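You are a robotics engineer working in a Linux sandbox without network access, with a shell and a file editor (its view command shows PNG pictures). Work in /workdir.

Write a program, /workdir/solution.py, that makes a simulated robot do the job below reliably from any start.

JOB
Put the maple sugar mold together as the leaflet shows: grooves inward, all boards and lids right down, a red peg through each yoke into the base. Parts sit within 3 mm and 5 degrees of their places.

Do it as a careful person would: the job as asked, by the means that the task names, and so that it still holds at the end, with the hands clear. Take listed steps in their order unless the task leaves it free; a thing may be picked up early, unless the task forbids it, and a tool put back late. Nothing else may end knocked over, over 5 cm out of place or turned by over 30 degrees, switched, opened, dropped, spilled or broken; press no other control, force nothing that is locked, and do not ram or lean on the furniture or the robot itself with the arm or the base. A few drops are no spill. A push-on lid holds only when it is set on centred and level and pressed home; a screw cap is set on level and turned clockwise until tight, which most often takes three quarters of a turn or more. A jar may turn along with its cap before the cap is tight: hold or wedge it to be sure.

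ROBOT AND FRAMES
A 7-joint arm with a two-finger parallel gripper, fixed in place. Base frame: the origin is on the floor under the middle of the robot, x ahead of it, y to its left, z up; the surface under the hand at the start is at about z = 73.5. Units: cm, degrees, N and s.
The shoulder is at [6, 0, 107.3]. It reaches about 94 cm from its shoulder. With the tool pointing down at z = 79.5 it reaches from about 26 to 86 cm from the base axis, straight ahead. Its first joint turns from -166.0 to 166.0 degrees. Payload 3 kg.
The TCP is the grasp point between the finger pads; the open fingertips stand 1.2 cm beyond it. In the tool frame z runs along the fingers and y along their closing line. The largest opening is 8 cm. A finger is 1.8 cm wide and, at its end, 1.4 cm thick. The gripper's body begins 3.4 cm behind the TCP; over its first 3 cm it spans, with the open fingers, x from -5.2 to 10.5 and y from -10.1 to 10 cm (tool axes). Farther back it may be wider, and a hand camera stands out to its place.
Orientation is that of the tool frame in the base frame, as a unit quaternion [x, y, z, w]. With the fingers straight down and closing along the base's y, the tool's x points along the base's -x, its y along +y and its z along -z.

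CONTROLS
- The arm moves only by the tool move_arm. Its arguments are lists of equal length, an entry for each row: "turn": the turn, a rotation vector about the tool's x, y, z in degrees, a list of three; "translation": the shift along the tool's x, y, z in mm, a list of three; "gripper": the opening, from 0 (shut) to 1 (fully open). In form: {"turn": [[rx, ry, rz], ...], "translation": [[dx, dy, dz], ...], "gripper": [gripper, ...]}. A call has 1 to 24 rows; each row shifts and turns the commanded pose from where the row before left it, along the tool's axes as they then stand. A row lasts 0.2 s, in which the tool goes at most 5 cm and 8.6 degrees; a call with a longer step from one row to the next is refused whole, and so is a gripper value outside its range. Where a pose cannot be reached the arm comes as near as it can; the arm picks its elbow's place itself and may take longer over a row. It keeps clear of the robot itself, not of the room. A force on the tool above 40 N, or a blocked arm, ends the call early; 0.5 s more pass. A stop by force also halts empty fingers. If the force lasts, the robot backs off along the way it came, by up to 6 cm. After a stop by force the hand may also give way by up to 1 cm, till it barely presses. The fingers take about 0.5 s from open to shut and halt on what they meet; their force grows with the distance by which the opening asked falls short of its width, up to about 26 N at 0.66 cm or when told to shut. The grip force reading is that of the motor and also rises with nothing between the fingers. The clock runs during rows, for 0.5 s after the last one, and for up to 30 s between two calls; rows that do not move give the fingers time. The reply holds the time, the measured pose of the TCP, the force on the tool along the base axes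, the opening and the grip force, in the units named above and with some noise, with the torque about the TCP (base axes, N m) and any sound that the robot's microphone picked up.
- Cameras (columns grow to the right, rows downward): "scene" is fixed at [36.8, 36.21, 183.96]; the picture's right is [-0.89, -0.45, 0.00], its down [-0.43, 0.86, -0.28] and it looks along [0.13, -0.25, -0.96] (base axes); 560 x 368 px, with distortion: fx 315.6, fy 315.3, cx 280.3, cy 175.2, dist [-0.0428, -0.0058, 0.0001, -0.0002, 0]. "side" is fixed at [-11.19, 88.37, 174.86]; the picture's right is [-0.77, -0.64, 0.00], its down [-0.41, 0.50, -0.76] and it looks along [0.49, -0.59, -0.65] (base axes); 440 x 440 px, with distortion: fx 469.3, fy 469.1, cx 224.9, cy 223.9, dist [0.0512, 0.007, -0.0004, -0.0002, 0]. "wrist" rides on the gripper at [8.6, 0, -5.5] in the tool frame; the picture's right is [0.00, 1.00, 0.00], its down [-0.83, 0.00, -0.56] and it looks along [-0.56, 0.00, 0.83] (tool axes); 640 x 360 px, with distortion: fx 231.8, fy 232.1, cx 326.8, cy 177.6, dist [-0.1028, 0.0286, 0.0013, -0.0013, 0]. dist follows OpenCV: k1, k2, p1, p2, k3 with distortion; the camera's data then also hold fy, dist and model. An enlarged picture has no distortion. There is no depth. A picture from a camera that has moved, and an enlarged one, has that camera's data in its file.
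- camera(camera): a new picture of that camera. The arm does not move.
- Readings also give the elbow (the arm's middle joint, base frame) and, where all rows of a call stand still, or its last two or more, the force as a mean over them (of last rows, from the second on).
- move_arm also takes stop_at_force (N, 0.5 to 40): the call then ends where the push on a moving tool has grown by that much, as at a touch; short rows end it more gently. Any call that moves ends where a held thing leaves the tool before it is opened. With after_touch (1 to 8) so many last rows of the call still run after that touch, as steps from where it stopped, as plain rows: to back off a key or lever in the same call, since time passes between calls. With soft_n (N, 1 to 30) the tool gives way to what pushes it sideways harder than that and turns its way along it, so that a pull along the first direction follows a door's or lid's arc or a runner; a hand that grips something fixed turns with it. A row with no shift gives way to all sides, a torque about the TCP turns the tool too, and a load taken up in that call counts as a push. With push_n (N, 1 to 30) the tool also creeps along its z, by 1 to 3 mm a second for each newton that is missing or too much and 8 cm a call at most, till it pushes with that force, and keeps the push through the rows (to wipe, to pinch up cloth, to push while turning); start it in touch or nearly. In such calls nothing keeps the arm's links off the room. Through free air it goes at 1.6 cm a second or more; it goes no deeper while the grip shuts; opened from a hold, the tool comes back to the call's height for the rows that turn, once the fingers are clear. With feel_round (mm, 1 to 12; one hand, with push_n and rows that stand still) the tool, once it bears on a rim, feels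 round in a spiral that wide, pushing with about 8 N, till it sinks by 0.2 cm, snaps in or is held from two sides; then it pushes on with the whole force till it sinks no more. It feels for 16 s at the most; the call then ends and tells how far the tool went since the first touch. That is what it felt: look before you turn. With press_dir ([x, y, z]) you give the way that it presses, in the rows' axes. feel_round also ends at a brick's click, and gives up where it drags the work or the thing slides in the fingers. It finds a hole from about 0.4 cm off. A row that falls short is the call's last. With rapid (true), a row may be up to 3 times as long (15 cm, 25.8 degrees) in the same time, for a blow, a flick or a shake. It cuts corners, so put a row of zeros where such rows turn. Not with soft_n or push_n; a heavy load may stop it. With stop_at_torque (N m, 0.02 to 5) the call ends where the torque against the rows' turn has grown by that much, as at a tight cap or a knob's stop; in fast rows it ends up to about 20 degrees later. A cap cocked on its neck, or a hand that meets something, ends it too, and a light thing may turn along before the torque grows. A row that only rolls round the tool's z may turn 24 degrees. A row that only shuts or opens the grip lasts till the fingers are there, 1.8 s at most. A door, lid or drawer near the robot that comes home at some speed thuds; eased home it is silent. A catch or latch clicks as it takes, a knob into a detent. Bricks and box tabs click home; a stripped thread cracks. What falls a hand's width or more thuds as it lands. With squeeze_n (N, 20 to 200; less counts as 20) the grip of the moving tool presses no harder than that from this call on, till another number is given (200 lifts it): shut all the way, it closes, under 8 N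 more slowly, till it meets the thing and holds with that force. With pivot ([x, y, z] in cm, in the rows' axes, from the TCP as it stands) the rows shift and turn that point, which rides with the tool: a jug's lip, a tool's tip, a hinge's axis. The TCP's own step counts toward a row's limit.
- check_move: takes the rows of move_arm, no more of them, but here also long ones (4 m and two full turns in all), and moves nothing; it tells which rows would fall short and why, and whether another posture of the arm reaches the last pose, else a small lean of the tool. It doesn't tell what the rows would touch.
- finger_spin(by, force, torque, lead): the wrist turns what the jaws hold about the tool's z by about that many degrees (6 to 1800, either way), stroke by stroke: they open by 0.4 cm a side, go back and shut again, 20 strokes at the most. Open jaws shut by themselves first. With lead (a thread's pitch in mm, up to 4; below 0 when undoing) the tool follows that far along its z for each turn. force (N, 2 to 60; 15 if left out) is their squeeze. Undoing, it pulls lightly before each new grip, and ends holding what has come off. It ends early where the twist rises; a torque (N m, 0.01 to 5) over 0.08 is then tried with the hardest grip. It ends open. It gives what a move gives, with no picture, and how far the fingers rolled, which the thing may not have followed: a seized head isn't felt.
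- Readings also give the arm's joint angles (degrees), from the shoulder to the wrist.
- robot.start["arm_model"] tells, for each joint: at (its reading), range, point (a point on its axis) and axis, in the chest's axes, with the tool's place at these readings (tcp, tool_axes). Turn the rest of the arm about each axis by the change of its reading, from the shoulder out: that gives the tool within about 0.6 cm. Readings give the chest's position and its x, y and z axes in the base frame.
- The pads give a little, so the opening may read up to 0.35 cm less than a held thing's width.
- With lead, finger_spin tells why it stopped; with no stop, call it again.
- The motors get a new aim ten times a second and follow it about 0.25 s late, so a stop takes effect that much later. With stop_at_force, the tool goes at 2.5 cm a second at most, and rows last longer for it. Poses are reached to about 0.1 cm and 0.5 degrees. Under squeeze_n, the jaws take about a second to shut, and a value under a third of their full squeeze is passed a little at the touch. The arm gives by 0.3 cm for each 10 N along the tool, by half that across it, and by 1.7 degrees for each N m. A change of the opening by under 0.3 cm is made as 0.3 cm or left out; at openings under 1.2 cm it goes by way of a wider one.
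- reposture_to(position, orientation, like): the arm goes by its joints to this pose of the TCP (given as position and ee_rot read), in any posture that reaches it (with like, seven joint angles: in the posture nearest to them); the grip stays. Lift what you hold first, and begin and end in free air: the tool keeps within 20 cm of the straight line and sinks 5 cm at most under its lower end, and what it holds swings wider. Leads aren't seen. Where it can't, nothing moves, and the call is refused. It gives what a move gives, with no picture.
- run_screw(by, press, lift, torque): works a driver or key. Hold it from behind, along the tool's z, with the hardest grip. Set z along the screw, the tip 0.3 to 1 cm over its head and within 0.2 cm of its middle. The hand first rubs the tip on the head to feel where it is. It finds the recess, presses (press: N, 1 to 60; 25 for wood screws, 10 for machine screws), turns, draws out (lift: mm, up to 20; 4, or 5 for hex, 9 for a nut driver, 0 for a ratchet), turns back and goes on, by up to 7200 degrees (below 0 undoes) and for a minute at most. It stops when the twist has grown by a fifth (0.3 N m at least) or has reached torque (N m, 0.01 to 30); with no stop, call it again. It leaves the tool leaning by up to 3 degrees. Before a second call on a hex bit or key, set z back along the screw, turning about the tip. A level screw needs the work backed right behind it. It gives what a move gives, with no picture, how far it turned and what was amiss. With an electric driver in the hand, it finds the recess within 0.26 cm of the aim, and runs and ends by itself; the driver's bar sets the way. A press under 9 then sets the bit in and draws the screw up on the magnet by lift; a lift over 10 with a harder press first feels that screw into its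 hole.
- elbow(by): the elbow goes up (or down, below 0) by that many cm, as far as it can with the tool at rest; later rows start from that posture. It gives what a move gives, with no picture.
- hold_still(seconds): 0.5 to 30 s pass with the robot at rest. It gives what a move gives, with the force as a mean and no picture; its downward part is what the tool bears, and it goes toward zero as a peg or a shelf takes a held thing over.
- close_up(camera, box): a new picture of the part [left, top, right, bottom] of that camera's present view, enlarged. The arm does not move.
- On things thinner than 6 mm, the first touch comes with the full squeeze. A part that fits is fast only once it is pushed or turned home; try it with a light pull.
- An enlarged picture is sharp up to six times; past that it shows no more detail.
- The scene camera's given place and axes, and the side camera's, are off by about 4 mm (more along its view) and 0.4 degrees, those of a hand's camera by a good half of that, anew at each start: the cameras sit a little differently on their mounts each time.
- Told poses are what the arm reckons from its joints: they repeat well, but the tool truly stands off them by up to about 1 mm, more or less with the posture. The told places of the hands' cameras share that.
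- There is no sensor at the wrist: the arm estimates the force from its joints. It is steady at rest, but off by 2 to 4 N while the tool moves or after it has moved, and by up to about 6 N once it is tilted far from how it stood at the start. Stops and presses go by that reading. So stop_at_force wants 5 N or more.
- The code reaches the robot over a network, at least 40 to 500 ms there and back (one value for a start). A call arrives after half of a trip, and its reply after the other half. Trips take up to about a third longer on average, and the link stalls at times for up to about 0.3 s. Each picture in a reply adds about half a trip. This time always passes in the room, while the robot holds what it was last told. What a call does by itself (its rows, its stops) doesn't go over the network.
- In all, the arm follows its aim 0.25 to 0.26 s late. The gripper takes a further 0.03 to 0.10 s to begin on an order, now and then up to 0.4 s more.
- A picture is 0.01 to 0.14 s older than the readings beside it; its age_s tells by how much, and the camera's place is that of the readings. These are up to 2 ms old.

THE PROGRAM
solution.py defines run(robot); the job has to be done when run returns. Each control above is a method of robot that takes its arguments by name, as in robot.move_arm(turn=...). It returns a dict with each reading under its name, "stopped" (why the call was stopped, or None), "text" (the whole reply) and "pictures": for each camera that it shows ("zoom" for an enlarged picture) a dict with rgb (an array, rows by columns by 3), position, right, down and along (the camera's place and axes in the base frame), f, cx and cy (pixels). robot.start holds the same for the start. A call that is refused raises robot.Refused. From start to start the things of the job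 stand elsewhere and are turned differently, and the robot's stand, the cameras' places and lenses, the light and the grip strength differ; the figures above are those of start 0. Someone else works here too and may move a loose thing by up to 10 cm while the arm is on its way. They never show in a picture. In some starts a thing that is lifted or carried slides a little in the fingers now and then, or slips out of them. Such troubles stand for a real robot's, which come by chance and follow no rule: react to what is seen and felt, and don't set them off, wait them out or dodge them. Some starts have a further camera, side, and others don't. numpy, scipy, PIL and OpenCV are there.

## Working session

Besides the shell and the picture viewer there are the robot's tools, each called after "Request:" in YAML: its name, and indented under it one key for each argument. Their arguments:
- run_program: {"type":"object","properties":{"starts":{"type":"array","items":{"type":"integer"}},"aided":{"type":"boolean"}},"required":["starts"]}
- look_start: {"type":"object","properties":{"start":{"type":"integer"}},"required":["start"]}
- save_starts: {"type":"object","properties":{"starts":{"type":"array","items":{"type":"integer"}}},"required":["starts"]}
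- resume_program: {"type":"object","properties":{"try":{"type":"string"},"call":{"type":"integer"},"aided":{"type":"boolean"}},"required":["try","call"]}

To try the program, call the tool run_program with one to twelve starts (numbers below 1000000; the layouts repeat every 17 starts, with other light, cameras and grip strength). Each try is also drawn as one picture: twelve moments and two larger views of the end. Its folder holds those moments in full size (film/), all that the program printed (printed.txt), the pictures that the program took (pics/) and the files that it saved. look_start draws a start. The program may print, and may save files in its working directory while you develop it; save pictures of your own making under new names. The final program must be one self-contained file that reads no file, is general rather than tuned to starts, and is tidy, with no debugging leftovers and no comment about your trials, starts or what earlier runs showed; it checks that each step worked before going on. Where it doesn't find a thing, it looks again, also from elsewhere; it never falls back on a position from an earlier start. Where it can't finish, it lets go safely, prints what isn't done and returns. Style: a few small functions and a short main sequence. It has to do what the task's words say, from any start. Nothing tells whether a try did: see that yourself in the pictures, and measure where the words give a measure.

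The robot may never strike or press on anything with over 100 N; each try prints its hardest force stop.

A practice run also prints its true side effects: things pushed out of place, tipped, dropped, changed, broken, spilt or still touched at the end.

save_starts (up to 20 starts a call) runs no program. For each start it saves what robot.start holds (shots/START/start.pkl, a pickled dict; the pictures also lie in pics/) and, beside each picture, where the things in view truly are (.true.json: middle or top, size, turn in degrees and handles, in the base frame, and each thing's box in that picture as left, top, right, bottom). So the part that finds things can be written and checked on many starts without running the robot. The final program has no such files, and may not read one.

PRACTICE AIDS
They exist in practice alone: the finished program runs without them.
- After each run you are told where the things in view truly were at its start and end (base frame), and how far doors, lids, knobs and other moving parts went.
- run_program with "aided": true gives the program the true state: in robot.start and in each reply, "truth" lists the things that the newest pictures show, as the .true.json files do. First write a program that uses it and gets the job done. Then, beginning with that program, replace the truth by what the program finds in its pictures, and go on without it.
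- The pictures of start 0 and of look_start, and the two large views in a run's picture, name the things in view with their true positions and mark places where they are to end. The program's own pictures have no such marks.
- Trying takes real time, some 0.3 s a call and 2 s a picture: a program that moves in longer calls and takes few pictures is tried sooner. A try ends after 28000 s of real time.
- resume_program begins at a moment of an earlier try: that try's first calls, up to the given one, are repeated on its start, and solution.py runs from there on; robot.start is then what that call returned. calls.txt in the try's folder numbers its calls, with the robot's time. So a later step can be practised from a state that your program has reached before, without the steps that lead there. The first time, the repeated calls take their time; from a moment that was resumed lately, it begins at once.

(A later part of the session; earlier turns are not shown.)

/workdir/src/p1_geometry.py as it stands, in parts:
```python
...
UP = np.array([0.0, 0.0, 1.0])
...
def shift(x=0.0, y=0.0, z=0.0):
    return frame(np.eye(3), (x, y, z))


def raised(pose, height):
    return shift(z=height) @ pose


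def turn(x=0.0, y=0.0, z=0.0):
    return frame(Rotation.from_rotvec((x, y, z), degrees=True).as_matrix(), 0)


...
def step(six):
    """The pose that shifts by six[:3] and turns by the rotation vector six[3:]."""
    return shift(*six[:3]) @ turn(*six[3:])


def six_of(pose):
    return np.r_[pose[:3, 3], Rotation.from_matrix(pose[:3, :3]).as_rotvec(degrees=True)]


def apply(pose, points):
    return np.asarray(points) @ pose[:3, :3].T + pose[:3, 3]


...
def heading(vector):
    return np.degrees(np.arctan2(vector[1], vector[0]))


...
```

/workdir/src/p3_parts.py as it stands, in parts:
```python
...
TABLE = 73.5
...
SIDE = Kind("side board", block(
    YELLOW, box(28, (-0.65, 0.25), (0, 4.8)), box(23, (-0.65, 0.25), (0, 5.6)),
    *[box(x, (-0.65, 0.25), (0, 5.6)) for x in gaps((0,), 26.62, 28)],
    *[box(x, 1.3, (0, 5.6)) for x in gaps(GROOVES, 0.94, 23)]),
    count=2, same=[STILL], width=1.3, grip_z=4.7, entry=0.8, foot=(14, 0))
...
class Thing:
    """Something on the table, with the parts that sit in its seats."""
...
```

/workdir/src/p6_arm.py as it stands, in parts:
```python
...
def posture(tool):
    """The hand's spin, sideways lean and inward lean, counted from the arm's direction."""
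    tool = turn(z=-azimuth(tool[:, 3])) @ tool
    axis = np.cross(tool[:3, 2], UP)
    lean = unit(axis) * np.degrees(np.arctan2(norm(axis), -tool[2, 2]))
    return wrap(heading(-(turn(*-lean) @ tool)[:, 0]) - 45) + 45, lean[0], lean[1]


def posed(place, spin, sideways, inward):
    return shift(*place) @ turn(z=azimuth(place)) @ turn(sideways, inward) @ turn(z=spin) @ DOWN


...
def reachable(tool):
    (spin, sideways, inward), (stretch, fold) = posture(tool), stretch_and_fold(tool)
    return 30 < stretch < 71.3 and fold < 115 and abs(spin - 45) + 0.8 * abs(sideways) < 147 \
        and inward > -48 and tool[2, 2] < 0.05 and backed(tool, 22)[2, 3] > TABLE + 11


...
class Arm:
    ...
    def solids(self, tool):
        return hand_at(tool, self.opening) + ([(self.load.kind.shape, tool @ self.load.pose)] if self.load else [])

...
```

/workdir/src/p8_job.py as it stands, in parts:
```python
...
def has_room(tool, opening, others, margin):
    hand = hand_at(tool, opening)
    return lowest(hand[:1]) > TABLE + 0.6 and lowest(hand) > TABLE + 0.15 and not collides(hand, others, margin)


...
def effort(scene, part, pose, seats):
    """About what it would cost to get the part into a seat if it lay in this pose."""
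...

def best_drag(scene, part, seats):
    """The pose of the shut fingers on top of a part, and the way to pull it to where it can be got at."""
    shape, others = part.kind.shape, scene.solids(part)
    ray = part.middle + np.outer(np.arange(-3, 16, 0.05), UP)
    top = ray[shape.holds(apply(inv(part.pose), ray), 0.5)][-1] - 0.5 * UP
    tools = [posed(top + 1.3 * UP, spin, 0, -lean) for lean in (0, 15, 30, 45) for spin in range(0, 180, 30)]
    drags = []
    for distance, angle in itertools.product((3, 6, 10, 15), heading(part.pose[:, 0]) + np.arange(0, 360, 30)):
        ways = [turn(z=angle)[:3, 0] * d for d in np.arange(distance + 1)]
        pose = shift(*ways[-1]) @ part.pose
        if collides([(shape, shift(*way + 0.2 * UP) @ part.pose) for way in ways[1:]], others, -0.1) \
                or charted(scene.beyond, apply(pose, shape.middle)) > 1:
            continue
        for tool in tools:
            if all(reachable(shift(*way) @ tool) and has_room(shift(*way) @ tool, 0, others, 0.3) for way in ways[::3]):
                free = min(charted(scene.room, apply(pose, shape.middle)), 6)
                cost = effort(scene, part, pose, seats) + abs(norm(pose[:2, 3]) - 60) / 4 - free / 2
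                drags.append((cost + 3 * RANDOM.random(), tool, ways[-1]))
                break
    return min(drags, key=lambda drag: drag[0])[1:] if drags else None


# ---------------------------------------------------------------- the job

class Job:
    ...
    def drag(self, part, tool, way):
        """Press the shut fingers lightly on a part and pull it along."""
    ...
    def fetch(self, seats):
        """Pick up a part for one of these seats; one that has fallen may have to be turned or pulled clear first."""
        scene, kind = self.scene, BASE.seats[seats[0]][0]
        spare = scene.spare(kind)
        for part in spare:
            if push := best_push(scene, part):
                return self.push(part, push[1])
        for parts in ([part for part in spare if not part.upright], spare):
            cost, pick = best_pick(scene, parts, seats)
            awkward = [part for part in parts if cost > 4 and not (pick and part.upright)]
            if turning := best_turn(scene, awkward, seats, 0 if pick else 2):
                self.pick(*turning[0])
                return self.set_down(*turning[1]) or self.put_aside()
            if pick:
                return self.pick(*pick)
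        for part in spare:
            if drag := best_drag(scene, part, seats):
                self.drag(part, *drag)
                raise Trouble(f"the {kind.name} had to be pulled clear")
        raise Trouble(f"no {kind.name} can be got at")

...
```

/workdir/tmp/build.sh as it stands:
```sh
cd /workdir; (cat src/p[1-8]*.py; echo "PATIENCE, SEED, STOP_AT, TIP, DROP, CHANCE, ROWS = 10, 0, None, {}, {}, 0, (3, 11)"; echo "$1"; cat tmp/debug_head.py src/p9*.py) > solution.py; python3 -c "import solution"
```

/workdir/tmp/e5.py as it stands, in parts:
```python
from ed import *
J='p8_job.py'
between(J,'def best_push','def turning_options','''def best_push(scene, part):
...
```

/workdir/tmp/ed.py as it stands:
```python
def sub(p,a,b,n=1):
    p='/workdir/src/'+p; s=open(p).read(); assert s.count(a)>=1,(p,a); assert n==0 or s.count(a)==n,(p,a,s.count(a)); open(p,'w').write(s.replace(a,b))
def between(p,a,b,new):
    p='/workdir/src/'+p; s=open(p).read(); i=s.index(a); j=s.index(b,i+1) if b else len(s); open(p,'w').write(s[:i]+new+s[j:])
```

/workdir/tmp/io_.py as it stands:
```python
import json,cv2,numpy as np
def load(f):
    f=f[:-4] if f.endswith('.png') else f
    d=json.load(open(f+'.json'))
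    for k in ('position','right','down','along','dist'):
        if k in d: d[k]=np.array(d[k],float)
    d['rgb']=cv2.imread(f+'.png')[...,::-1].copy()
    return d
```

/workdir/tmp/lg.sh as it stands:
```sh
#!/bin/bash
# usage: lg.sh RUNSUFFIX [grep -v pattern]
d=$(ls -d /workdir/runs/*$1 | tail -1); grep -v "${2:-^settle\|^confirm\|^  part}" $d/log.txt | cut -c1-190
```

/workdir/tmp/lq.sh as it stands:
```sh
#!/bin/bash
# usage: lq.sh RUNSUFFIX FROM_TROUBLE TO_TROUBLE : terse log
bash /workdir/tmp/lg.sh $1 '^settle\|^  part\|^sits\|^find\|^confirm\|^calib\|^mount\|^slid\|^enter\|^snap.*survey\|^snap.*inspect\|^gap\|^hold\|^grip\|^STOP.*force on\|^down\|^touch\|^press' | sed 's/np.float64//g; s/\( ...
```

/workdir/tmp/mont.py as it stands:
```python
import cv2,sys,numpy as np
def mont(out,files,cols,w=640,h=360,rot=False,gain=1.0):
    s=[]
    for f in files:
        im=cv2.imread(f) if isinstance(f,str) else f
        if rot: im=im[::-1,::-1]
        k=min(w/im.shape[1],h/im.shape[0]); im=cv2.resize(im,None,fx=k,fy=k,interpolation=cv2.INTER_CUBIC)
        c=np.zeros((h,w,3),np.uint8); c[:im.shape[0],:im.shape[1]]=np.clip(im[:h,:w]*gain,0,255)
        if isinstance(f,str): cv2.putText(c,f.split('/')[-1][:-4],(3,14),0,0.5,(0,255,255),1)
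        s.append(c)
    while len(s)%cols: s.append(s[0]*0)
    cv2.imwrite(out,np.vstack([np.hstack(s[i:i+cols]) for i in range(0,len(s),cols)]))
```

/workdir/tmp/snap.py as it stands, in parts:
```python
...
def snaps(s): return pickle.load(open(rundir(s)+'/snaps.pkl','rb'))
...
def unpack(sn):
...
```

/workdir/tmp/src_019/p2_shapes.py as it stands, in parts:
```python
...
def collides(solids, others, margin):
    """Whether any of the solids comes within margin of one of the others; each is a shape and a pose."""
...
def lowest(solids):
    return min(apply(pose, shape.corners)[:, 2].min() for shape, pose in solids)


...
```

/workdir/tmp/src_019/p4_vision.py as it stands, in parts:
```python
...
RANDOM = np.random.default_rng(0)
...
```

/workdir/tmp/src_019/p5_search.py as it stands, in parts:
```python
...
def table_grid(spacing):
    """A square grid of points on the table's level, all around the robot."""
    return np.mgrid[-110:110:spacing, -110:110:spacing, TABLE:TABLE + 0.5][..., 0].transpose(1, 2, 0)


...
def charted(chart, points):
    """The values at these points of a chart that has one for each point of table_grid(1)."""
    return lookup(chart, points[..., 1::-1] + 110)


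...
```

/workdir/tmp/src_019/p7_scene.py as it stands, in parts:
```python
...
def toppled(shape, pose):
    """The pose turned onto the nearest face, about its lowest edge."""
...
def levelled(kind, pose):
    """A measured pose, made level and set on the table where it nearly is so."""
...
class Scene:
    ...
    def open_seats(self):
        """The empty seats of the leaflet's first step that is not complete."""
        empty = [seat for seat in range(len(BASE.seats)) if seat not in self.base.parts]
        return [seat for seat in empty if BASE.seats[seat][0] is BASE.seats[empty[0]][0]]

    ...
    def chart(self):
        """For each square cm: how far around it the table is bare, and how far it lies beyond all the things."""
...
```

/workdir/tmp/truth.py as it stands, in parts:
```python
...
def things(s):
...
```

```bash
cd /workdir && cp -r src tmp/src_024 && cd tmp && python3 - <<'EOF'
from ed import *
between('p8_job.py','def best_drag(','# ---------------------------------------------------------------- the job','''def pressing_poses(part, x):
    """Poses of the shut fingers on top of a part, x along it from its middle, the most upright first."""
    ray = part.middle + x * part.pose[:3, 0] + np.outer(np.arange(-3, 16, 0.05), UP)
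    tops = ray[part.kind.shape.holds(apply(inv(part.pose), ray), 0.5)][-1:] + 0.8 * UP
    return [posed(top, spin, 0, -lean) for top in tops for lean in (0, 15, 22, 30, 45) for spin in range(0, 180, 30)]


def best_drag(scene, part, seats):
    """A pressing pose on a part, and the way to pull it to where it can be got at."""
    shape, others, flat = part.kind.shape, scene.solids(part), toppled(part.kind.shape, part.pose)
    flat, drags = raised(flat, TABLE - lowest([(shape, flat)])), []
    for distance, angle in itertools.product((3, 6, 10, 15), range(0, 360, 30)):
        ways = np.outer(np.arange(distance + 1), turn(z=heading(part.pose[:, 0]) + angle)[:3, 0])
        pose = shift(*ways[-1]) @ flat
        middle, ahead = apply(pose, shape.middle), np.cos(np.radians(angle))
        if collides([(shape, shift(*way + 0.2 * UP) @ part.pose) for way in ways[1:]], others, -0.1) \\
                or charted(scene.beyond, middle) > 1:
            continue
        holds = (0, 6 * ahead, 12 * ahead) if part.kind is SIDE and abs(ahead) > 0.8 else (0,)
        for tool in (tool for x in holds for tool in pressing_poses(part, x)):
            if all(reachable(shift(*way) @ tool) and has_room(shift(*way) @ tool, 0, others, 0.3) for way in ways[::3]):
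                cost = 40 if collides([(shape, pose)], others, 0) else effort(scene, part, pose, seats)
                cost += abs(norm(middle[:2]) - 60) / 4 - min(charted(scene.room, middle), 6) / 2
                drags.append((cost + 3 * RANDOM.random(), tool, ways[-1]))
                break
    return min(drags, key=lambda drag: drag[0])[1:] if drags else None


''')
sub('p8_job.py',"""        for parts in ([part for part in spare if not part.upright], spare):
""","""        loose = [part for part in spare if part in scene.things]
        for parts in ([part for part in loose if not part.upright], loose, spare):
""")
EOF
cat > t36.py <<'EOF'
from snap import *
S=snaps('024_start6')
sc,V=unpack(S[7]); sc.chart()
part=Thing(SIDE,levelled(SIDE,step(np.array([77.2,44.7,74.1,70.8,67.0,67.0])))); sc.things.append(part)
for i in range(4):
    t=time.time(); d=best_drag(sc,part,sc.open_seats())
    print(part.middle, d and (six_of(d[0])[:3],np.array(posture(d[0])),d[1]), time.time()-t)
    if not d: break
    part.pose=shift(*d[1])@part.pose
    print('effort',effort(sc,part,part.pose,sc.open_seats()))
EOF
python3 t36.py; bash lq.sh 024_start10 | cut -c1-150 | tail -50
```

```text
[80.   44.55 74.15] (array([79.67, 38.56, 76.1 ]), array([  0.,  -0., -22.]), array([-0.33, -5.99,  0.  ])) 2.5863394737243652
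effort 70
[79.67 38.56 74.15] (array([79.67, 38.56, 76.1 ]), array([150.,   0., -30.]), array([0.16, 3.  , 0.  ])) 0.6997311115264893
effort 70
[79.83 41.55 74.15] (array([79.83, 41.55, 76.1 ]), array([150.,   0., -30.]), array([-0.33, -5.99,  0.  ])) 0.7252748012542725
effort 70
[79.51 35.56 74.15] (array([79.51, 35.56, 76.1 ]), array([  0.,  -0., -22.]), array([0.33, 5.99, 0.  ])) 0.635108470916748
effort 70
spread [(0.0), (0.1), (0.1), (0.0), (0.0)]
pick side [72.2 42.3 74.3 -0.1 0.0 89.2] grip [ 0 0 4.7 0 0 0 ] 0.0 1.3 3.7 [56.6 -0.1 -0.0] 69.6
insert 0 85.5
INJECTED 10 [65.8, 26.6, 91.4]
TROUBLE the side fell out of the fingers 90.7
seek side 0.8 [71.6 30.0 76.5] 0.8 [69.5 31.7 76.2 81.2 38.3 38.6]
snap 3 seek #1 #2 #3
pick side [69.5 31.7 76.2 81.2 38.3 38.6] grip [ -7.6 0.9 2.8 -89.8 5.8 -5.8] 0.0 5.6 8.0 [27.7 -6.0 6.2] 139.0
set down [53.4 20.6 74.5 61.9 13.7 22.3] [ 2.4 -27.4 5.8]
push [53.1 21.2 74.2 61.9 13.7 22.3] [88.3 0 0.0] [ 93.5 -24.0 -1.4]
pushed [0 0.0 0.0 -0.2 0.2 0.0] [-1.4, 0.6, -1.6]
pick side [ 66.8 42.4 74.3 0 -0.1 -91.9] grip [ 0 0 4.7 0 0 180 ] 0.0 1.3 3.7 [53.1 -0.1 0.0] 197.2
insert 1 208.8
drag side [54.9 17.2 73.6 0 0.0 24.9] [0.5 5.9 0 ] [ 0 0 -0.]
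dragged [ 0.6 5.9 -0.2] [-1.9, -5.1, 9.3]
TROUBLE the side had to be pulled clear 248.5
seek side 0.8 [55.7 22.9 76.4] 0.9 [55.7 22.9 73.5 0.0 0 25.1]
snap 6 seek #12 #13 #14
pick side [55.7 22.9 73.5 0 0 25.1] grip [ 0 0 4.7 0 0 0 ] 0.0 1.3 3.7 [ 0.4 0 0 ] 317.3
insert 0 339.1
INJECTED 9 [58.0, 9.5, 91.6]
TROUBLE the side fell out of the fingers 343.8
seek side 0.8 [59.2 8.4 76.5] 0.8 [58.2 11.1 76.5 88.2 18.1 18.3]
snap 9 seek #17 #18 #19
drag side [58.2 11.1 76.5 88.6 18.2 18.2] [ 1.1 -2.7 0 ] [ 0 0 -0.]
dragged [ 1.2 -2.5 -0.1 ] [-0.6, 3.6, 6.9]
TROUBLE the side had to be pulled clear 438.4
seek side 0.8 [61.7 4.2 75.6] 0.8 [ 60.7 6.4 76.7 115.8 25.6 15.5]
snap 12 seek #21 #22 #23
drag side [ 60.7 6.4 76.7 115.8 25.6 15.5] [2.7 1.2 0 ] [ 0 0 -0.]
dragged [2.6 1.1 0.4] [-2.4, -3.8, 9.0]
TROUBLE the side had to be pulled clear 529.9
seek side 0.8 [64.5 5.1 75.5] 0.8 [ 63.4 7.4 76.5 113.7 25.2 15.7]
snap 15 seek #25 #26 #27
drag side [ 63.4 7.4 76.5 113.7 25.2 15.7] [-2.7 -1.2 0 ] [30 0 -0.]
dragged [-2.8 -1.2 -1.4 ] [2.1, -0.9, 1.8]
TROUBLE the side had to be pulled clear 619.9
seek side 0.9 [64.6 4.7 74.1] 0.8 [63.5 7.3 74.1 88.1 19.4 19.6 ]
snap 18 seek #29 #30 #31
drag side [63.5 7.3 74.1 88.4 19.5 19.5] [-5.4 -2.5 0 ] [ 0 0 -0.]
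dragged [-5.3 -2.4 -0.0] [1.6, 2.2, 7.7]
TROUBLE the side had to be pulled clear 719.3
```

```bash
cd /workdir/tmp && cat > t37.py <<'EOF'
from snap import *
def top_view(sc,extra=(),name='a.png',k=8):
    im=np.full((130*k,110*k,3),255,np.uint8)
    f=lambda p:(int((65-p[1])*k*110/130),int((115-p[0])*k*110/130))
    f=lambda p:(int((80-p[1])*k),int((115-p[0])*k))
    im=np.full((90*k,150*k,3),255,np.uint8)
    if sc.room is not None:
        g=table_grid(1)
        for p in g[sc.room>0]: cv2.circle(im,f(p),2,(200,230,200),-1)
    for shape,pose in [*sc.solids(),*extra]:
        for c in apply(pose,shape.corners).reshape(-1,8,3):
            h=cv2.convexHull(np.array([f(p) for p in c])); cv2.polylines(im,[h],True,(0,0,0) if (shape,pose) not in () else 0,1)
    for r in (60,70,80,86,90): cv2.circle(im,f((0,0)),r*k,(255,180,180),1)
    cv2.imwrite('/workdir/tmp/'+name,im)
if __name__=='__main__':
    S=snaps('024_start6')
    sc,V=unpack(S[7]); sc.chart()
    part=Thing(SIDE,levelled(SIDE,step(np.array([77.2,44.7,74.1,70.8,67.0,67.0])))); sc.things.append(part)
    top_view(sc)
    for t in sc.things: print(t.kind.name,t.middle,list(t.parts))
EOF
python3 t37.py
```

```text
base [61.87 11.77 74.83] [0]
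side board rack [71.99 44.17 74.74] []
cross board rack [50.39 33.84 74.53] [0, 1, 2, 3, 4]
peg block [ 64.84 -32.22  75.57] [0, 1]
leaflet [89.72 18.72 87.16] []
yoke [ 49.14 -11.1   75.18] []
yoke [ 53.12 -19.61  75.12] []
lid [ 63.05 -10.61  75.33] []
lid [ 81.68 -10.57  75.35] []
lid [ 66.99 -22.49  75.29] []
lid [ 79.61 -20.73  75.25] []
side board [80.   44.55 74.15] []
```

View /workdir/tmp/a.png

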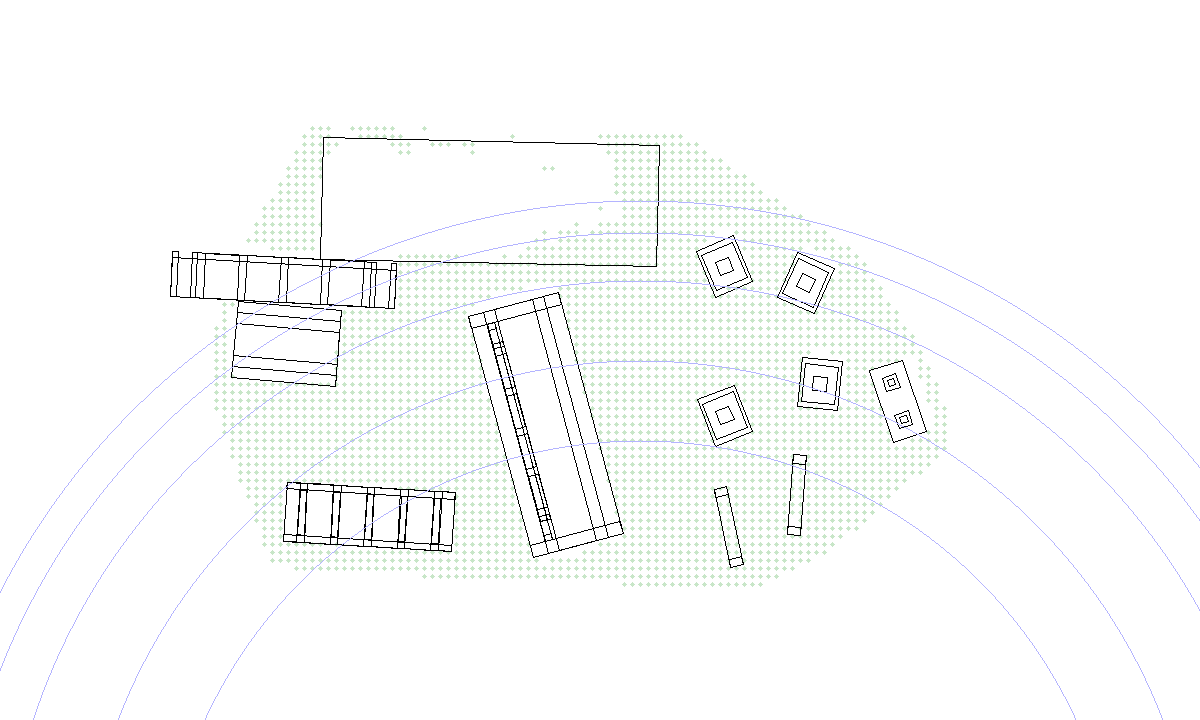

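```bash
cd /workdir && bash tmp/build.sh "PATIENCE=16; DROP={'cross board':(1,4),'yoke':(1,),'peg':(1,),'lid':(1,)}"
```

```text
(no output)
```

Request:
run_program:
  starts: [0,1,5,15]

```text
start 0: the program ran to its end; ended at 1397 s after 807 calls; force stops 0; side effects: none; picture: runs/025_start0/film.png
truly, at the start (base frame, cm): sugar mold base middle [63.4, 6.3, 74.7], turned 119.0 degrees; grooved side board middle [73.2, 41.0, 76.9], turned -97.0 degrees; grooved side board middle [67.9, 41.7, 76.9], turned 83.0 degrees; cross board middle [54.4, 46.2, 76.5], turned -101.0 degrees; cross board middle [53.5, 42.1, 76.5], turned -101.0 degrees; cross board middle [52.7, 38.0, 76.5], turned -101.0 degrees; cross board middle [51.9, 33.9, 76.5], turned -101.0 degrees; cross board middle [51.1, 29.7, 76.5], turned -101.0 degrees; dark yoke middle [48.7, -14.7, 75.1], turned -63.0 degrees; red peg middle [50.5, -33.3, 78.4], turned -119.0 degrees; dark yoke middle [56.1, -24.2, 75.1], turned -49.0 degrees; red peg middle [54.9, -35.7, 78.4], turned -119.0 degrees; press lid middle [67.5, -16.7, 75.3], turned -88.0 degrees; press lid middle [67.4, -28.1, 75.3], turned -91.0 degrees; press lid middle [81.8, -16.8, 75.3], turned -75.0 degrees; press lid middle [79.4, -28.9, 75.3], turned -57.0 degrees
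truly, at the end (base frame, cm): sugar mold base middle [63.4, 6.4, 74.7], turned 119.0 degrees; grooved side board middle [66.2, 7.9, 77.9], turned -61.0 degrees; grooved side board middle [60.6, 4.8, 77.9], turned 119.0 degrees; cross board middle [68.5, -2.7, 78.3], turned 119.0 degrees; cross board middle [66.0, 1.8, 78.3], turned 120.0 degrees; cross board middle [63.4, 6.4, 78.3], turned 119.0 degrees; cross board middle [58.3, 15.5, 78.3], turned 120.0 degrees; cross board middle [60.9, 10.9, 78.3], turned -60.0 degrees; dark yoke middle [69.6, -4.5, 79.7], turned 120.0 degrees; red peg middle [69.5, -4.4, 79.1], turned -134.0 degrees; dark yoke middle [57.4, 17.1, 79.7], turned -61.0 degrees; red peg middle [57.4, 17.1, 79.1], turned -31.0 degrees; press lid middle [59.6, 13.2, 81.7], turned -61.0 degrees; press lid middle [64.7, 4.1, 81.7], turned -61.0 degrees; press lid middle [62.1, 8.6, 81.7], turned -61.0 degrees; press lid middle [67.2, -0.4, 81.7], turned -60.0 degrees
169 2 the cross board fell out of the fingers
214 2 the cross board is not where it was
386 3 the cross board fell out of the fingers
532 5 the cross board fell out of the fingers
621 6 the cross board is not where it was
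713 7 the yoke fell out of the fingers
948 9 the peg fell out of the fingers
1123 11 the lid fell out of the fingers
done 15 1397.0

start 1: the program ran to its end; ended at 1525 s after 754 calls; force stops 0; side effects: none; picture: runs/025_start1/film.png
truly, at the start (base frame, cm): sugar mold base middle [60.7, 9.2, 74.7], turned 22.0 degrees; grooved side board middle [75.6, 39.9, 76.9], turned -78.0 degrees; grooved side board middle [70.3, 38.7, 76.9], turned 102.0 degrees; cross board middle [58.3, 41.2, 76.5], turned -83.0 degrees; cross board middle [58.8, 37.1, 76.5], turned -83.0 degrees; cross board middle [59.2, 32.9, 76.5], turned -83.0 degrees; cross board middle [59.7, 28.7, 76.5], turned -83.0 degrees; cross board middle [60.2, 24.5, 76.5], turned -83.0 degrees; dark yoke middle [55.3, -6.7, 75.1], turned -117.0 degrees; red peg middle [53.8, -26.9, 78.4], turned -68.0 degrees; dark yoke middle [49.3, -18.9, 75.1], turned -85.0 degrees; red peg middle [58.5, -25.0, 78.4], turned -68.0 degrees; press lid middle [68.1, -13.3, 75.3], turned -82.0 degrees; press lid middle [68.2, -22.0, 75.3], turned -90.0 degrees; press lid middle [76.7, -9.2, 75.3], turned -101.0 degrees; press lid middle [79.5, -22.2, 75.3], turned -53.0 degrees
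truly, at the end (base frame, cm): sugar mold base middle [60.6, 9.2, 74.7], turned 22.0 degrees; grooved side board middle [61.9, 6.2, 77.9], turned -158.0 degrees; grooved side board middle [59.5, 12.1, 77.9], turned 23.0 degrees; cross board middle [51.0, 5.3, 78.3], turned 22.0 degrees; cross board middle [55.9, 7.3, 78.3], turned 22.0 degrees; cross board middle [60.7, 9.3, 78.3], turned 22.0 degrees; cross board middle [65.5, 11.2, 78.3], turned 22.0 degrees; cross board middle [70.3, 13.0, 78.3], turned 22.0 degrees; dark yoke middle [72.1, 13.9, 79.7], turned 22.0 degrees; red peg middle [49.2, 4.4, 79.1], turned -88.0 degrees; dark yoke middle [49.2, 4.4, 79.7], turned 23.0 degrees; red peg middle [72.1, 13.8, 79.1], turned -47.0 degrees; press lid middle [63.2, 10.1, 81.7], turned 23.0 degrees; press lid middle [58.4, 8.1, 81.7], turned 22.0 degrees; press lid middle [53.6, 6.1, 81.7], turned 22.0 degrees; press lid middle [68.0, 12.1, 81.7], turned 22.0 degrees
164 2 the cross board fell out of the fingers
342 2 the cross board fell out of the fingers
653 7 the yoke fell out of the fingers
751 8 the yoke fell out of the fingers
895 8 the arm fell short
1030 9 the peg fell out of the fingers
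1277 11 the lid fell out of the fingers
done 15 1525.1

start 5: the program ran to its end; ended at 1864 s after 899 calls; force stops 0; side effects: none; picture: runs/025_start5/film.png
truly, at the start (base frame, cm): sugar mold base middle [55.8, -33.0, 74.7], turned -124.0 degrees; grooved side board middle [86.8, -16.5, 76.9], turned -134.0 degrees; grooved side board middle [83.0, -12.7, 76.9], turned 46.0 degrees; cross board middle [66.7, 5.1, 76.5], turned -123.0 degrees; cross board middle [64.4, 1.6, 76.5], turned -123.0 degrees; cross board middle [62.2, -1.9, 76.5], turned -123.0 degrees; cross board middle [59.9, -5.4, 76.5], turned -123.0 degrees; cross board middle [57.6, -9.0, 76.5], turned -123.0 degrees; dark yoke middle [35.2, -32.3, 75.1], turned 159.0 degrees; red peg middle [25.1, -63.7, 78.4], turned -96.0 degrees; dark yoke middle [23.6, -43.2, 75.1], turned -122.0 degrees; red peg middle [30.1, -64.2, 78.4], turned -96.0 degrees; press lid middle [39.7, -47.8, 75.3], turned -128.0 degrees; press lid middle [34.8, -56.3, 75.3], turned -142.0 degrees; press lid middle [46.2, -54.6, 75.3], turned -135.0 degrees; press lid middle [50.8, -69.1, 75.3], turned -143.0 degrees
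truly, at the end (base frame, cm): sugar mold base middle [55.8, -33.2, 74.7], turned -124.0 degrees; grooved side board middle [58.4, -35.0, 77.9], turned -124.0 degrees; grooved side board middle [53.1, -31.4, 77.9], turned 56.0 degrees; cross board middle [61.7, -24.6, 78.3], turned -124.0 degrees; cross board middle [58.8, -29.0, 78.3], turned -124.0 degrees; cross board middle [55.9, -33.3, 78.3], turned -125.0 degrees; cross board middle [53.0, -37.6, 78.3], turned -125.0 degrees; cross board middle [50.1, -41.9, 78.3], turned -124.0 degrees; dark yoke middle [48.9, -43.6, 79.7], turned 56.0 degrees; red peg middle [62.6, -22.9, 79.1], turned -64.0 degrees; dark yoke middle [62.6, -23.0, 79.7], turned -124.0 degrees; red peg middle [49.0, -43.5, 79.1], turned -100.0 degrees; press lid middle [39.7, -47.8, 75.3], turned -128.0 degrees; press lid middle [48.1, -40.4, 83.8], turned -137.0 degrees; press lid middle [46.2, -54.6, 75.3], turned -135.0 degrees; press lid middle [50.8, -69.1, 75.3], turned -143.0 degrees
160 2 the cross board fell out of the fingers
216 2 the cross board fell out of the fingers
309 3 the cross board fell out of the fingers
490 6 the cross board fell out of the fingers
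538 6 the cross board is not where it was
732 7 the yoke fell out of the fingers
991 9 the peg fell out of the fingers
1121 10 the peg had to be pulled clear
1214 10 the peg had to be pulled clear
1264 10 the peg is not where it was
1449 11 the lid fell out of the fingers
1518 7 no side board can be got at
1602 4 no side board can be got at
1683 4 no side board can be got at
1765 4 no side board can be got at
1847 4 no side board can be got at
done 4 1863.8

start 15: the program ran to its end; ended at 2768 s after 1129 calls; force stops 0; side effects: none; picture: runs/025_start15/film.png
truly, at the start (base frame, cm): sugar mold base middle [56.9, 15.7, 74.7], turned 8.0 degrees; grooved side board middle [72.5, 45.9, 76.9], turned -91.0 degrees; grooved side board middle [67.1, 45.9, 76.9], turned 89.0 degrees; cross board middle [54.3, 47.0, 76.5], turned -125.0 degrees; cross board middle [51.9, 43.6, 76.5], turned -125.0 degrees; cross board middle [49.4, 40.1, 76.5], turned -125.0 degrees; cross board middle [47.0, 36.7, 76.5], turned -125.0 degrees; cross board middle [44.6, 33.3, 76.5], turned -125.0 degrees; dark yoke middle [45.2, -6.2, 75.1], turned 169.0 degrees; red peg middle [60.5, -30.1, 78.4], turned -103.0 degrees; dark yoke middle [43.5, -18.6, 75.1], turned -103.0 degrees; red peg middle [65.3, -31.3, 78.4], turned -103.0 degrees; press lid middle [57.2, -9.7, 75.3], turned -120.0 degrees; press lid middle [61.2, -21.9, 75.3], turned -78.0 degrees; press lid middle [70.6, 0.5, 75.3], turned -74.0 degrees; press lid middle [71.3, -17.2, 75.3], turned -110.0 degrees
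truly, at the end (base frame, cm): sugar mold base middle [57.0, 15.7, 74.7], turned 8.0 degrees; grooved side board middle [57.5, 12.6, 77.9], turned -172.0 degrees; grooved side board middle [56.6, 18.8, 77.9], turned 8.0 degrees; cross board middle [67.4, 17.2, 78.3], turned -172.0 degrees; cross board middle [46.8, 14.3, 78.3], turned 8.0 degrees; cross board middle [51.9, 15.1, 78.3], turned -172.0 degrees; cross board middle [57.1, 15.8, 78.3], turned -172.0 degrees; cross board middle [62.2, 16.5, 78.3], turned 8.0 degrees; dark yoke middle [44.7, 13.9, 79.7], turned -172.0 degrees; red peg middle [69.4, 17.4, 79.1], turned 165.0 degrees; dark yoke middle [69.3, 17.4, 79.7], turned -172.0 degrees; red peg middle [44.7, 13.9, 79.1], turned -52.0 degrees; press lid middle [64.9, 16.8, 81.7], turned -173.0 degrees; press lid middle [54.6, 15.3, 81.7], turned 8.0 degrees; press lid middle [59.8, 16.1, 81.7], turned 8.0 degrees; press lid middle [49.5, 14.8, 81.7], turned 8.0 degrees
197 2 the cross board fell out of the fingers
252 2 the cross board is not where it was
395 3 the hand met something on its way to the cross board
502 4 the cross board fell out of the fingers
700 4 the arm fell short
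1027 7 the yoke fell out of the fingers
1326 9 the peg fell out of the fingers
1604 11 the lid fell out of the fingers
1958 14 no cross board can be got at
2073 14 no cross board can be got at
2194 14 the cross board is not where it was
2359 14 no cross board can be got at
2498 14 no cross board can be got at
2640 14 no cross board can be got at
2754 14 no cross board can be got at
done 14 2768.2
```

```bash
cd /workdir; bash tmp/lg.sh 025_start5 '^settle\|^  part\|^calib\|^mount\|^slid\|^enter' | awk '/TROUBLE/{c++} c>=11 && c<=12' | cut -c1-170 | head -80
```

```text
TROUBLE the lid fell out of the fingers 1449.60
confirm base 0.74 5916 [-0.17 0.01 0.09 0.27 -0.18 0.07]
confirm side board rack 0.91 1408 [-0.04 0.01 0.03 -0.01 0.04 0.22]
confirm cross board rack 0.84 1672 [ 0.12 -0.02 -0.08 0.05 -0.01 0.16]
confirm peg block 0.76 411 [ 0. -0.04 -0.03 -0.04 0.01 0.3 ]
confirm leaflet 0.94 332 [ 0.1 0.04 -0.03 -0.05 0.04 -0.19]
confirm lid 0.85 681 [ 0.03 -0.03 -0.04 -0.01 0. 0.35]
confirm lid 0.90 632 [ 0.04 -0.02 -0.04 -0.01 0.01 -0.28]
confirm lid 0.86 559 [-0. -0.05 -0.04 -0.02 -0.01 0.27]
find lid [] 0.20 [ 82.98 28.93 73.38 -0.13 -0.07 -45.52]
snap 28 survey
snap 29 inspect
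confirm base 0.59 3285 [ 0.11 0.02 0.01 -0.02 -0.13 -0.06]
sits 10 0.13 102 [-0.04 0.1 -0.02 -0.46 0.19 -0.01] 0.13 #90
sits 9 0.80 113 [ 0.07 -0.11 0.07 -0.37 0.85 -0.01] 0.17 #90
sits 8 0.35 462 [-0. -0.01 -0.01 -0.71 0.3 -0.46] 0.09 #90
sits 7 0.75 391 [-0.04 -0.03 -0.02 0.68 -0.01 0.06] 0.07 #90
sits 6 0.42 217 [ 0.12 0.07 0.06 -0.83 0.3 -0.62] 0.21 #90
sits 5 0.76 225 [ 0.1 0.01 0.13 -0.56 0.82 -1.35] 0.24 #90
sits 4 0.56 218 [ 0.14 0. 0.1 -0.48 0.29 -1. ] 0.20 #90
sits 3 0.78 227 [0.12 0. 0.12 0.46 0.26 0.36] 0.19 #90
sits 2 0.80 227 [ 0.11 0.07 0.06 0.8 -0.62 -0.39] 0.19 #90
sits 1 0.64 524 [-0. -0.06 0.02 -1.33 -0.18 -0.07] 0.16 #90
sits 0 0.44 515 [-0.03 -0.02 -0. -0.11 0.02 0.04] 0.05 #90
seek side board 0.51 [ 53.12 -31.54 77.99] 0.48 [ 53.21 -31.43 80.82 -158.31 -84.35 0.56]
snap 30 seek #91 #92 #93
TROUBLE no side board can be got at 1518.80
confirm base 0.77 4726 [-0.13 0. 0.07 0.07 -0.04 0. ]
confirm side board rack 0.85 1263 [ 0.06 0.03 -0.03 0.01 0.03 -0.08]
confirm cross board rack 0.91 1574 [-0.06 -0.04 0.08 -0.03 0.03 -0.04]
confirm peg block 0.77 639 [ 0.02 -0.02 0. -0.04 0.02 -0.14]
confirm leaflet 0.93 484 [-0.03 -0.04 0.01 0.04 -0.04 0.07]
confirm lid 0.76 733 [ 0.01 -0.01 0. -0. -0.02 0.25]
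confirm lid 0.92 735 [ 0.01 -0.01 0. -0. -0. 0.47]
confirm lid 0.86 622 [ 0.07 -0.08 -0.01 -0.01 -0.01 -0.04]
confirm side board 0.69 804 [-0.07 -0.07 0.04 -0. 0. 0.02]
confirm side board 0.02 672 [-0.13 0.2 -0.01 -0.74 -0.73 -0.4 ]
confirm side board 0.14 1263 [-0.93 0.08 -0.09 -1.91 -2.03 0.56]
confirm cross board 0.15 452 [ 0. -0.13 0.05 0.2 -0.31 0.62]
confirm cross board 0.57 480 [ 0.65 -0.35 0. -1.5 0.89 -0.15]
confirm peg 0.51 154 [-0. 0.09 -0. -0.62 -1.09 0.01]
find yoke [] 0.07 [46.09 -3.4 73.35 -0.13 -0.01 44.75]
find lid [] 0.02 [ 56.44 -60.46 73.58 -0.13 -0.07 -140.2 ]
snap 31 survey
snap 32 inspect
confirm base 0.57 3133 [ 0.14 -0.01 -0.03 0.02 0. -0.07]
sits 9 0.85 113 [ 0.08 -0.1 0.05 -0.07 0.69 -0.02] 0.17 #94
sits 7 0.74 415 [-0.08 -0.08 0.01 0.54 0.41 0.38] 0.16 #94
sits 5 0.36 335 [ 0.07 0.03 0.2 -0.65 -0.92 -1.25] 0.28 #94
sits 4 0.41 338 [ 0.08 -0.01 0.18 -0.31 -1.5 -0.87] 0.29 #94
sits 3 0.49 332 [ 0.13 -0.02 0.16 0.58 0.25 0.16] 0.23 #94
sits 2 0.36 315 [ 0.2 0.08 -0.04 0.49 -1.88 -0.82] 0.34 #94
sits 1 0.48 639 [-0.01 -0.04 0.01 -0.85 -0.13 -0.03] 0.10 #94
seek side board 0.62 [ 53.13 -31.49 78.22] 0.46 [ 53.21 -31.42 80.87 -157.83 -84.22 0.64]
snap 33 seek #95 #96 #97
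```

```bash
cd /workdir && bash tmp/lg.sh 025_start15 '^settle\|^  part\|^calib\|^mount\|^slid\|^enter\|^find' | awk '/TROUBLE/{c++} c>=8 && c<=9' | cut -c1-170 | grep -n 'sits\|TROUBLE\|seek\|snap' | tail -60
```

```text
11:snap 23 inspect
13:sits 10 0.86 95 [ 0.06 -0. -0.03 -0.79 1.08 0.01] 0.15 #88
14:sits 9 0.90 114 [ 0.07 0.06 0.06 -0.68 -0.14 0.02] 0.15 #88
15:sits 8 0.82 331 [ 0.04 -0.15 -0.12 -0.43 -0.43 0.03] 0.23 #88
16:sits 7 0.82 321 [ 0.1 -0.02 -0.02 1.1 0.14 -0.06] 0.13 #88
17:sits 6 0.74 179 [-0.02 0.02 -0.01 -0.32 -0.11 0.2 ] 0.05 #88
18:sits 5 0.91 223 [-0.09 0.06 0.04 -0.04 -0.24 -0.1 ] 0.13 #88
19:sits 4 0.91 211 [-0.04 0.02 -0.02 -0.12 -0.81 -0.02] 0.10 #88
20:sits 3 0.97 250 [-0.1 0.01 0.04 -0.15 0.03 -0.09] 0.12 #88
21:sits 2 0.76 228 [-0.12 -0. 0.08 0.32 -0.1 0.06] 0.15 #88
22:sits 1 0.91 400 [-0.03 -0.06 -0. -1.58 -0.26 0.02] 0.16 #88
23:sits 0 0.89 418 [ 0.01 -0.01 -0.02 -0.42 0.25 0.06] 0.09 #88
40:sits 13 0.95 196 [ 0.01 0.05 -0. 0.75 0.15 -0.3 ] 0.09 #92
57:sits 12 0.92 200 [-0.03 0. 0.07 0.8 0.19 0.14] 0.12 #96
70:sits 11 0.88 173 [-0.03 -0.04 0.12 2.19 -0.4 -0.41] 0.24 #100
83:sits 14 0.92 174 [-0.11 0.06 -0.12 0.74 -0.74 -0.14] 0.24 #104
89:snap 24 survey
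90:snap 25 inspect
92:sits 14 0.85 435 [-0.13 0.05 -0.01 -0.19 0.77 -0.38] 0.18 #105
93:sits 13 0.80 407 [ 0.03 0.03 0.01 0.48 0.06 -0.16] 0.07 #105
94:sits 12 0.75 406 [-0.03 -0. 0.07 1.13 -0.02 0.31] 0.14 #105
95:sits 11 0.81 428 [-0.01 -0.04 0.13 1.36 -0.19 -1.08] 0.22 #105
96:sits 10 0.92 93 [ 0.15 -0.05 -0.09 -0.76 1.19 -0. ] 0.26 #105
97:sits 9 0.88 114 [ 0.14 0.08 0.15 -0.58 0.14 0.02] 0.25 #105
98:sits 8 0.93 320 [-0. -0.24 -0.2 -0.23 -0.4 -0.03] 0.35 #105
99:sits 7 0.81 322 [ 0.12 -0.09 0.08 1.58 0.1 -0.25] 0.22 #105
100:sits 6 1.00 36 [-0.14 -0.06 0.02 0.09 -0.4 0.05] 0.17 #105
101:sits 5 0.00 3 [0. 0. 0. 0. 0. 0.] 0.00 #105
102:sits 4 0.00 0 [0. 0. 0. 0. 0. 0.] 0.00 #105
103:sits 3 0.00 5 [0. 0. 0. 0. 0. 0.] 0.00 #105
104:sits 2 0.60 126 [ 0.05 -0.26 0.67 0.42 0.56 -0.54] 0.75 #105
105:sits 1 0.78 193 [-0.09 -0.01 -0. -0.41 -0.73 -0.11] 0.22 #105
106:sits 0 0.77 194 [ 0.08 0.01 -0.02 -0.41 0.66 0.02] 0.22 #105
107:seek cross board 0.40 [49.45 14.9 75.9 ] 0.13 [ 47.22 29.76 74.35 -1.85 -58.72 -63.4 ]
108:snap 26 seek #106 #107 #108
109:seek cross board -0.09 [67.35 16.75 78.83] 0.16 [ 66.87 19.76 78.7 38.97 65.33 -86.59]
110:snap 27 seek #109 #110 #111
111:seek cross board -0.31 [ 64.11 -31. 75.53] 0.04 [ 60.91 -32.11 77.86 3.86 15.8 165.67]
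112:snap 28 seek #112 #113 #114
113:TROUBLE no cross board can be got at 1958.80
124:snap 29 survey
125:snap 30 inspect
127:sits 14 0.88 437 [-0.12 0.05 0.01 -0.32 0.92 -0.33] 0.18 #115
128:sits 13 0.76 407 [ 0.04 0.03 0.02 0.35 0.15 -0.07] 0.07 #115
129:sits 12 0.77 406 [-0.03 0. 0.07 1.11 -0.25 0.28] 0.14 #115
130:sits 11 0.83 430 [-0.01 -0.03 0.12 1.51 -0.13 -1.06] 0.21 #115
131:sits 10 0.86 94 [ 0.15 -0.04 -0.07 -0.9 1.05 0.01] 0.25 #115
132:sits 9 0.87 121 [ 0.13 0.09 0.14 -0.37 0.04 -0.01] 0.23 #115
133:sits 8 0.93 320 [ 0.01 -0.24 -0.17 -0.3 -0.29 -0.03] 0.32 #115
134:sits 7 0.83 321 [ 0.12 -0.07 0.06 1.37 0.18 -0.15] 0.18 #115
135:sits 6 1.00 39 [-0.18 0.22 -0.12 -0.29 -0.32 -0.01] 0.33 #115
136:sits 5 0.00 4 [0. 0. 0. 0. 0. 0.] 0.00 #115
137:sits 4 0.00 0 [0. 0. 0. 0. 0. 0.] 0.00 #115
138:sits 3 0.00 5 [0. 0. 0. 0. 0. 0.] 0.00 #115
139:sits 1 0.78 192 [-0.08 -0.01 0.01 -0.23 -0.6 -0.07] 0.19 #115
140:sits 0 0.83 193 [ 0.08 0.02 -0.01 -0.36 0.59 0.08] 0.19 #115
141:seek cross board 0.40 [ 62.65 -30.2 75.9 ] 0.02 [ 59.78 -31.13 81.21 117.18 -0.75 111.63]
142:snap 31 seek #116 #117 #118
143:seek cross board -0.31 [67.69 16.74 78.51] 0.23 [ 66.56 19.35 79.26 60.51 94.24 -76.04]
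144:snap 32 seek #119 #120 #121
```

```bash
cd /workdir && bash tmp/lq.sh 025_start0 1 2 | cut -c1-150 | head -14; echo ----; bash tmp/lg.sh 025_start0 '^settle' | grep -B4 'TROUBLE the cross board is not' | cut -c1-150; echo ---; bash tmp/lq.sh 025_start1 4 5 | cut -c1-190 | head -24
```

```text
TROUBLE the cross fell out of the fingers 169.4
pick cross [ 54.2 46.1 74.1 0 0.1 168.7] grip [ 0 0 3.7 0 0 0 ] 0.0 0.8 2.1 [125.0 -0.1 0.0] 208.6
TROUBLE the cross is not where it was 214.8
seek cross 0.7 [55.1 43.0 77.7] 0.7 [ 55.2 42.9 80.2 -30.5 -177.3 0.1]
snap 6 seek #12 #13 #14
pick cross [ 55.2 42.9 75.4 0 0 160.4] grip [ 0 0 4.1 0 0 -90 ] 0.0 5.6 8.0 [29.3 0 0 ] 282.3
set down [ 59 -12 73.5 0 0 90 ] [12.7 0.0 -0.0]
pick cross [ 59 -12 73.5 0 0 90 ] grip [ 0 0 3.7 0 0 0 ] 0.0 0.8 3.2 [102.7 0 0 ] 332.1
insert 2 343.9
part 0 0.8 434 [ 0.0 0 0 0 0 -0.0]
part 1 0.7 183 [0 0 0 0.1 0 0 ]
pick cross [ 53.5 42.0 74.1 0 0.1 168.9] grip [ 0 0 3.7 0 0 0 ] 0.0 0.8 2.1 [127.4 0 0.0] 367.0
insert 3 382.1
INJECTED 3 [53.7, 41.1, 89.5]
----
=== pick cross board [ 54.23 46.19 74.19 -0.04 0.18 168.78] grip [ 0. 0. 3.7 0. -0. 0. ] 0.00 0.80 2.10 [125.01 -0.1 0.08] 208.60
confirm cross board 0.15 160 [-0.3 0.22 -0.02 -0.01 0. -1.65] #10
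confirm cross board 0.20 142 [-0.13 0.07 -0.79 -1.48 0.42 0.02] #10
confirm cross board 0.31 139 [-0.34 0.12 -1.41 -0.82 -1.44 0.44] #10
TROUBLE the cross board is not where it was 214.80
--
=== pick cross board [ 54.2 46.15 74.17 -0.05 0.24 169.05] grip [ 0. 0. 3.7 0. -0. 180. ] 0.00 0.80 3.20 [-54.72 -0.13 0.1 ] 615.10
confirm cross board 0.15 147 [ 0.36 -0.01 -0.01 -0.04 0.01 1.16] #37
confirm cross board 0.23 146 [ 0.33 -0.09 -0.87 -0.97 0.37 -0.12] #37
confirm cross board 0.24 145 [ 0.27 -0.09 -1.1 -0.84 1.99 -0.17] #37
TROUBLE the cross board is not where it was 621.50
---
TROUBLE the yoke fell out of the fingers 751.5
seek yoke 0.8 [ 47.5 -16.6 74.5] 0.7 [ 47.2 -15.0 74.3 -12.0 121.1 -122.3]
snap 12 seek #50 #51 #52
pick yoke [ 47.2 -15.0 74.3 -11.6 121.5 -121.5] grip [ 0 0 2.5 -22.8 114.9 -114.9] 0.0 1.4 3.8 [ 33.6 12.4 -18.7] 821.3
set down [ 50.5 26.4 78.5 -80.1 -61.5 -80.1] [131.7 -50.0 -44.7]
route 0.0 6.0 6 [3, 4, 35, 4, 3]
pick yoke [ 50.5 26.4 78.5 -80.1 -61.5 -80.1] grip [ 0 0 2.5 46.5 0 173.8] 0.0 1.6 4.0 [ 42.4 -40.5 44.2] 871.9
route 1.0 39.0 12 [3, 4, 26, 4, 3]
miss [0 0 6.1 0.3 2.3 -0.0] ((38.4), (-37.2), (47.0)) [44.7, 77.8, 13.5, 29.3, -38.1, 126.5, -28.2]
TROUBLE the arm fell short 895.2
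pick yoke [ 50.8 26.3 78.5 -78.2 -63.0 -78.1] grip [ 4.2 0 2.5 46.5 0 173.8] 0.0 1.6 4.0 [ 45.3 -42.6 42.1] 933.9
route 1.0 39.0 12 [3, 1, 25, 4, 3]
set down [ 60 -7 73.5 0 0 -135 ] [ 56.0 25.1 -16.9]
route 0.0 10.5 6 [3, 4, 23, 4, 3]
pick yoke [ 60 -7 73.5 0 0 -135 ] grip [ 0 0 3.4 12.5 0 179.5] 0.0 1.6 4.0 [52.3 6.3 -4.8] 979.1
insert 8 990.4
part 0 0.7 190 [ 0.0 0 0 -0.1 0.0 0.0]
part 1 0.9 136 [0 0 0 0 0 0.0]
pick peg [ 58.4 -25.0 74.0 -0.1 -0.5 -158.2] grip [ 0 0 7.9 0 0 180 ] 0.0 1.8 4.2 [47.2 -0.3 -0.1] 1010.5
insert 9 1025.3
INJECTED 9 [63.7, -9.7, 93.9]
```

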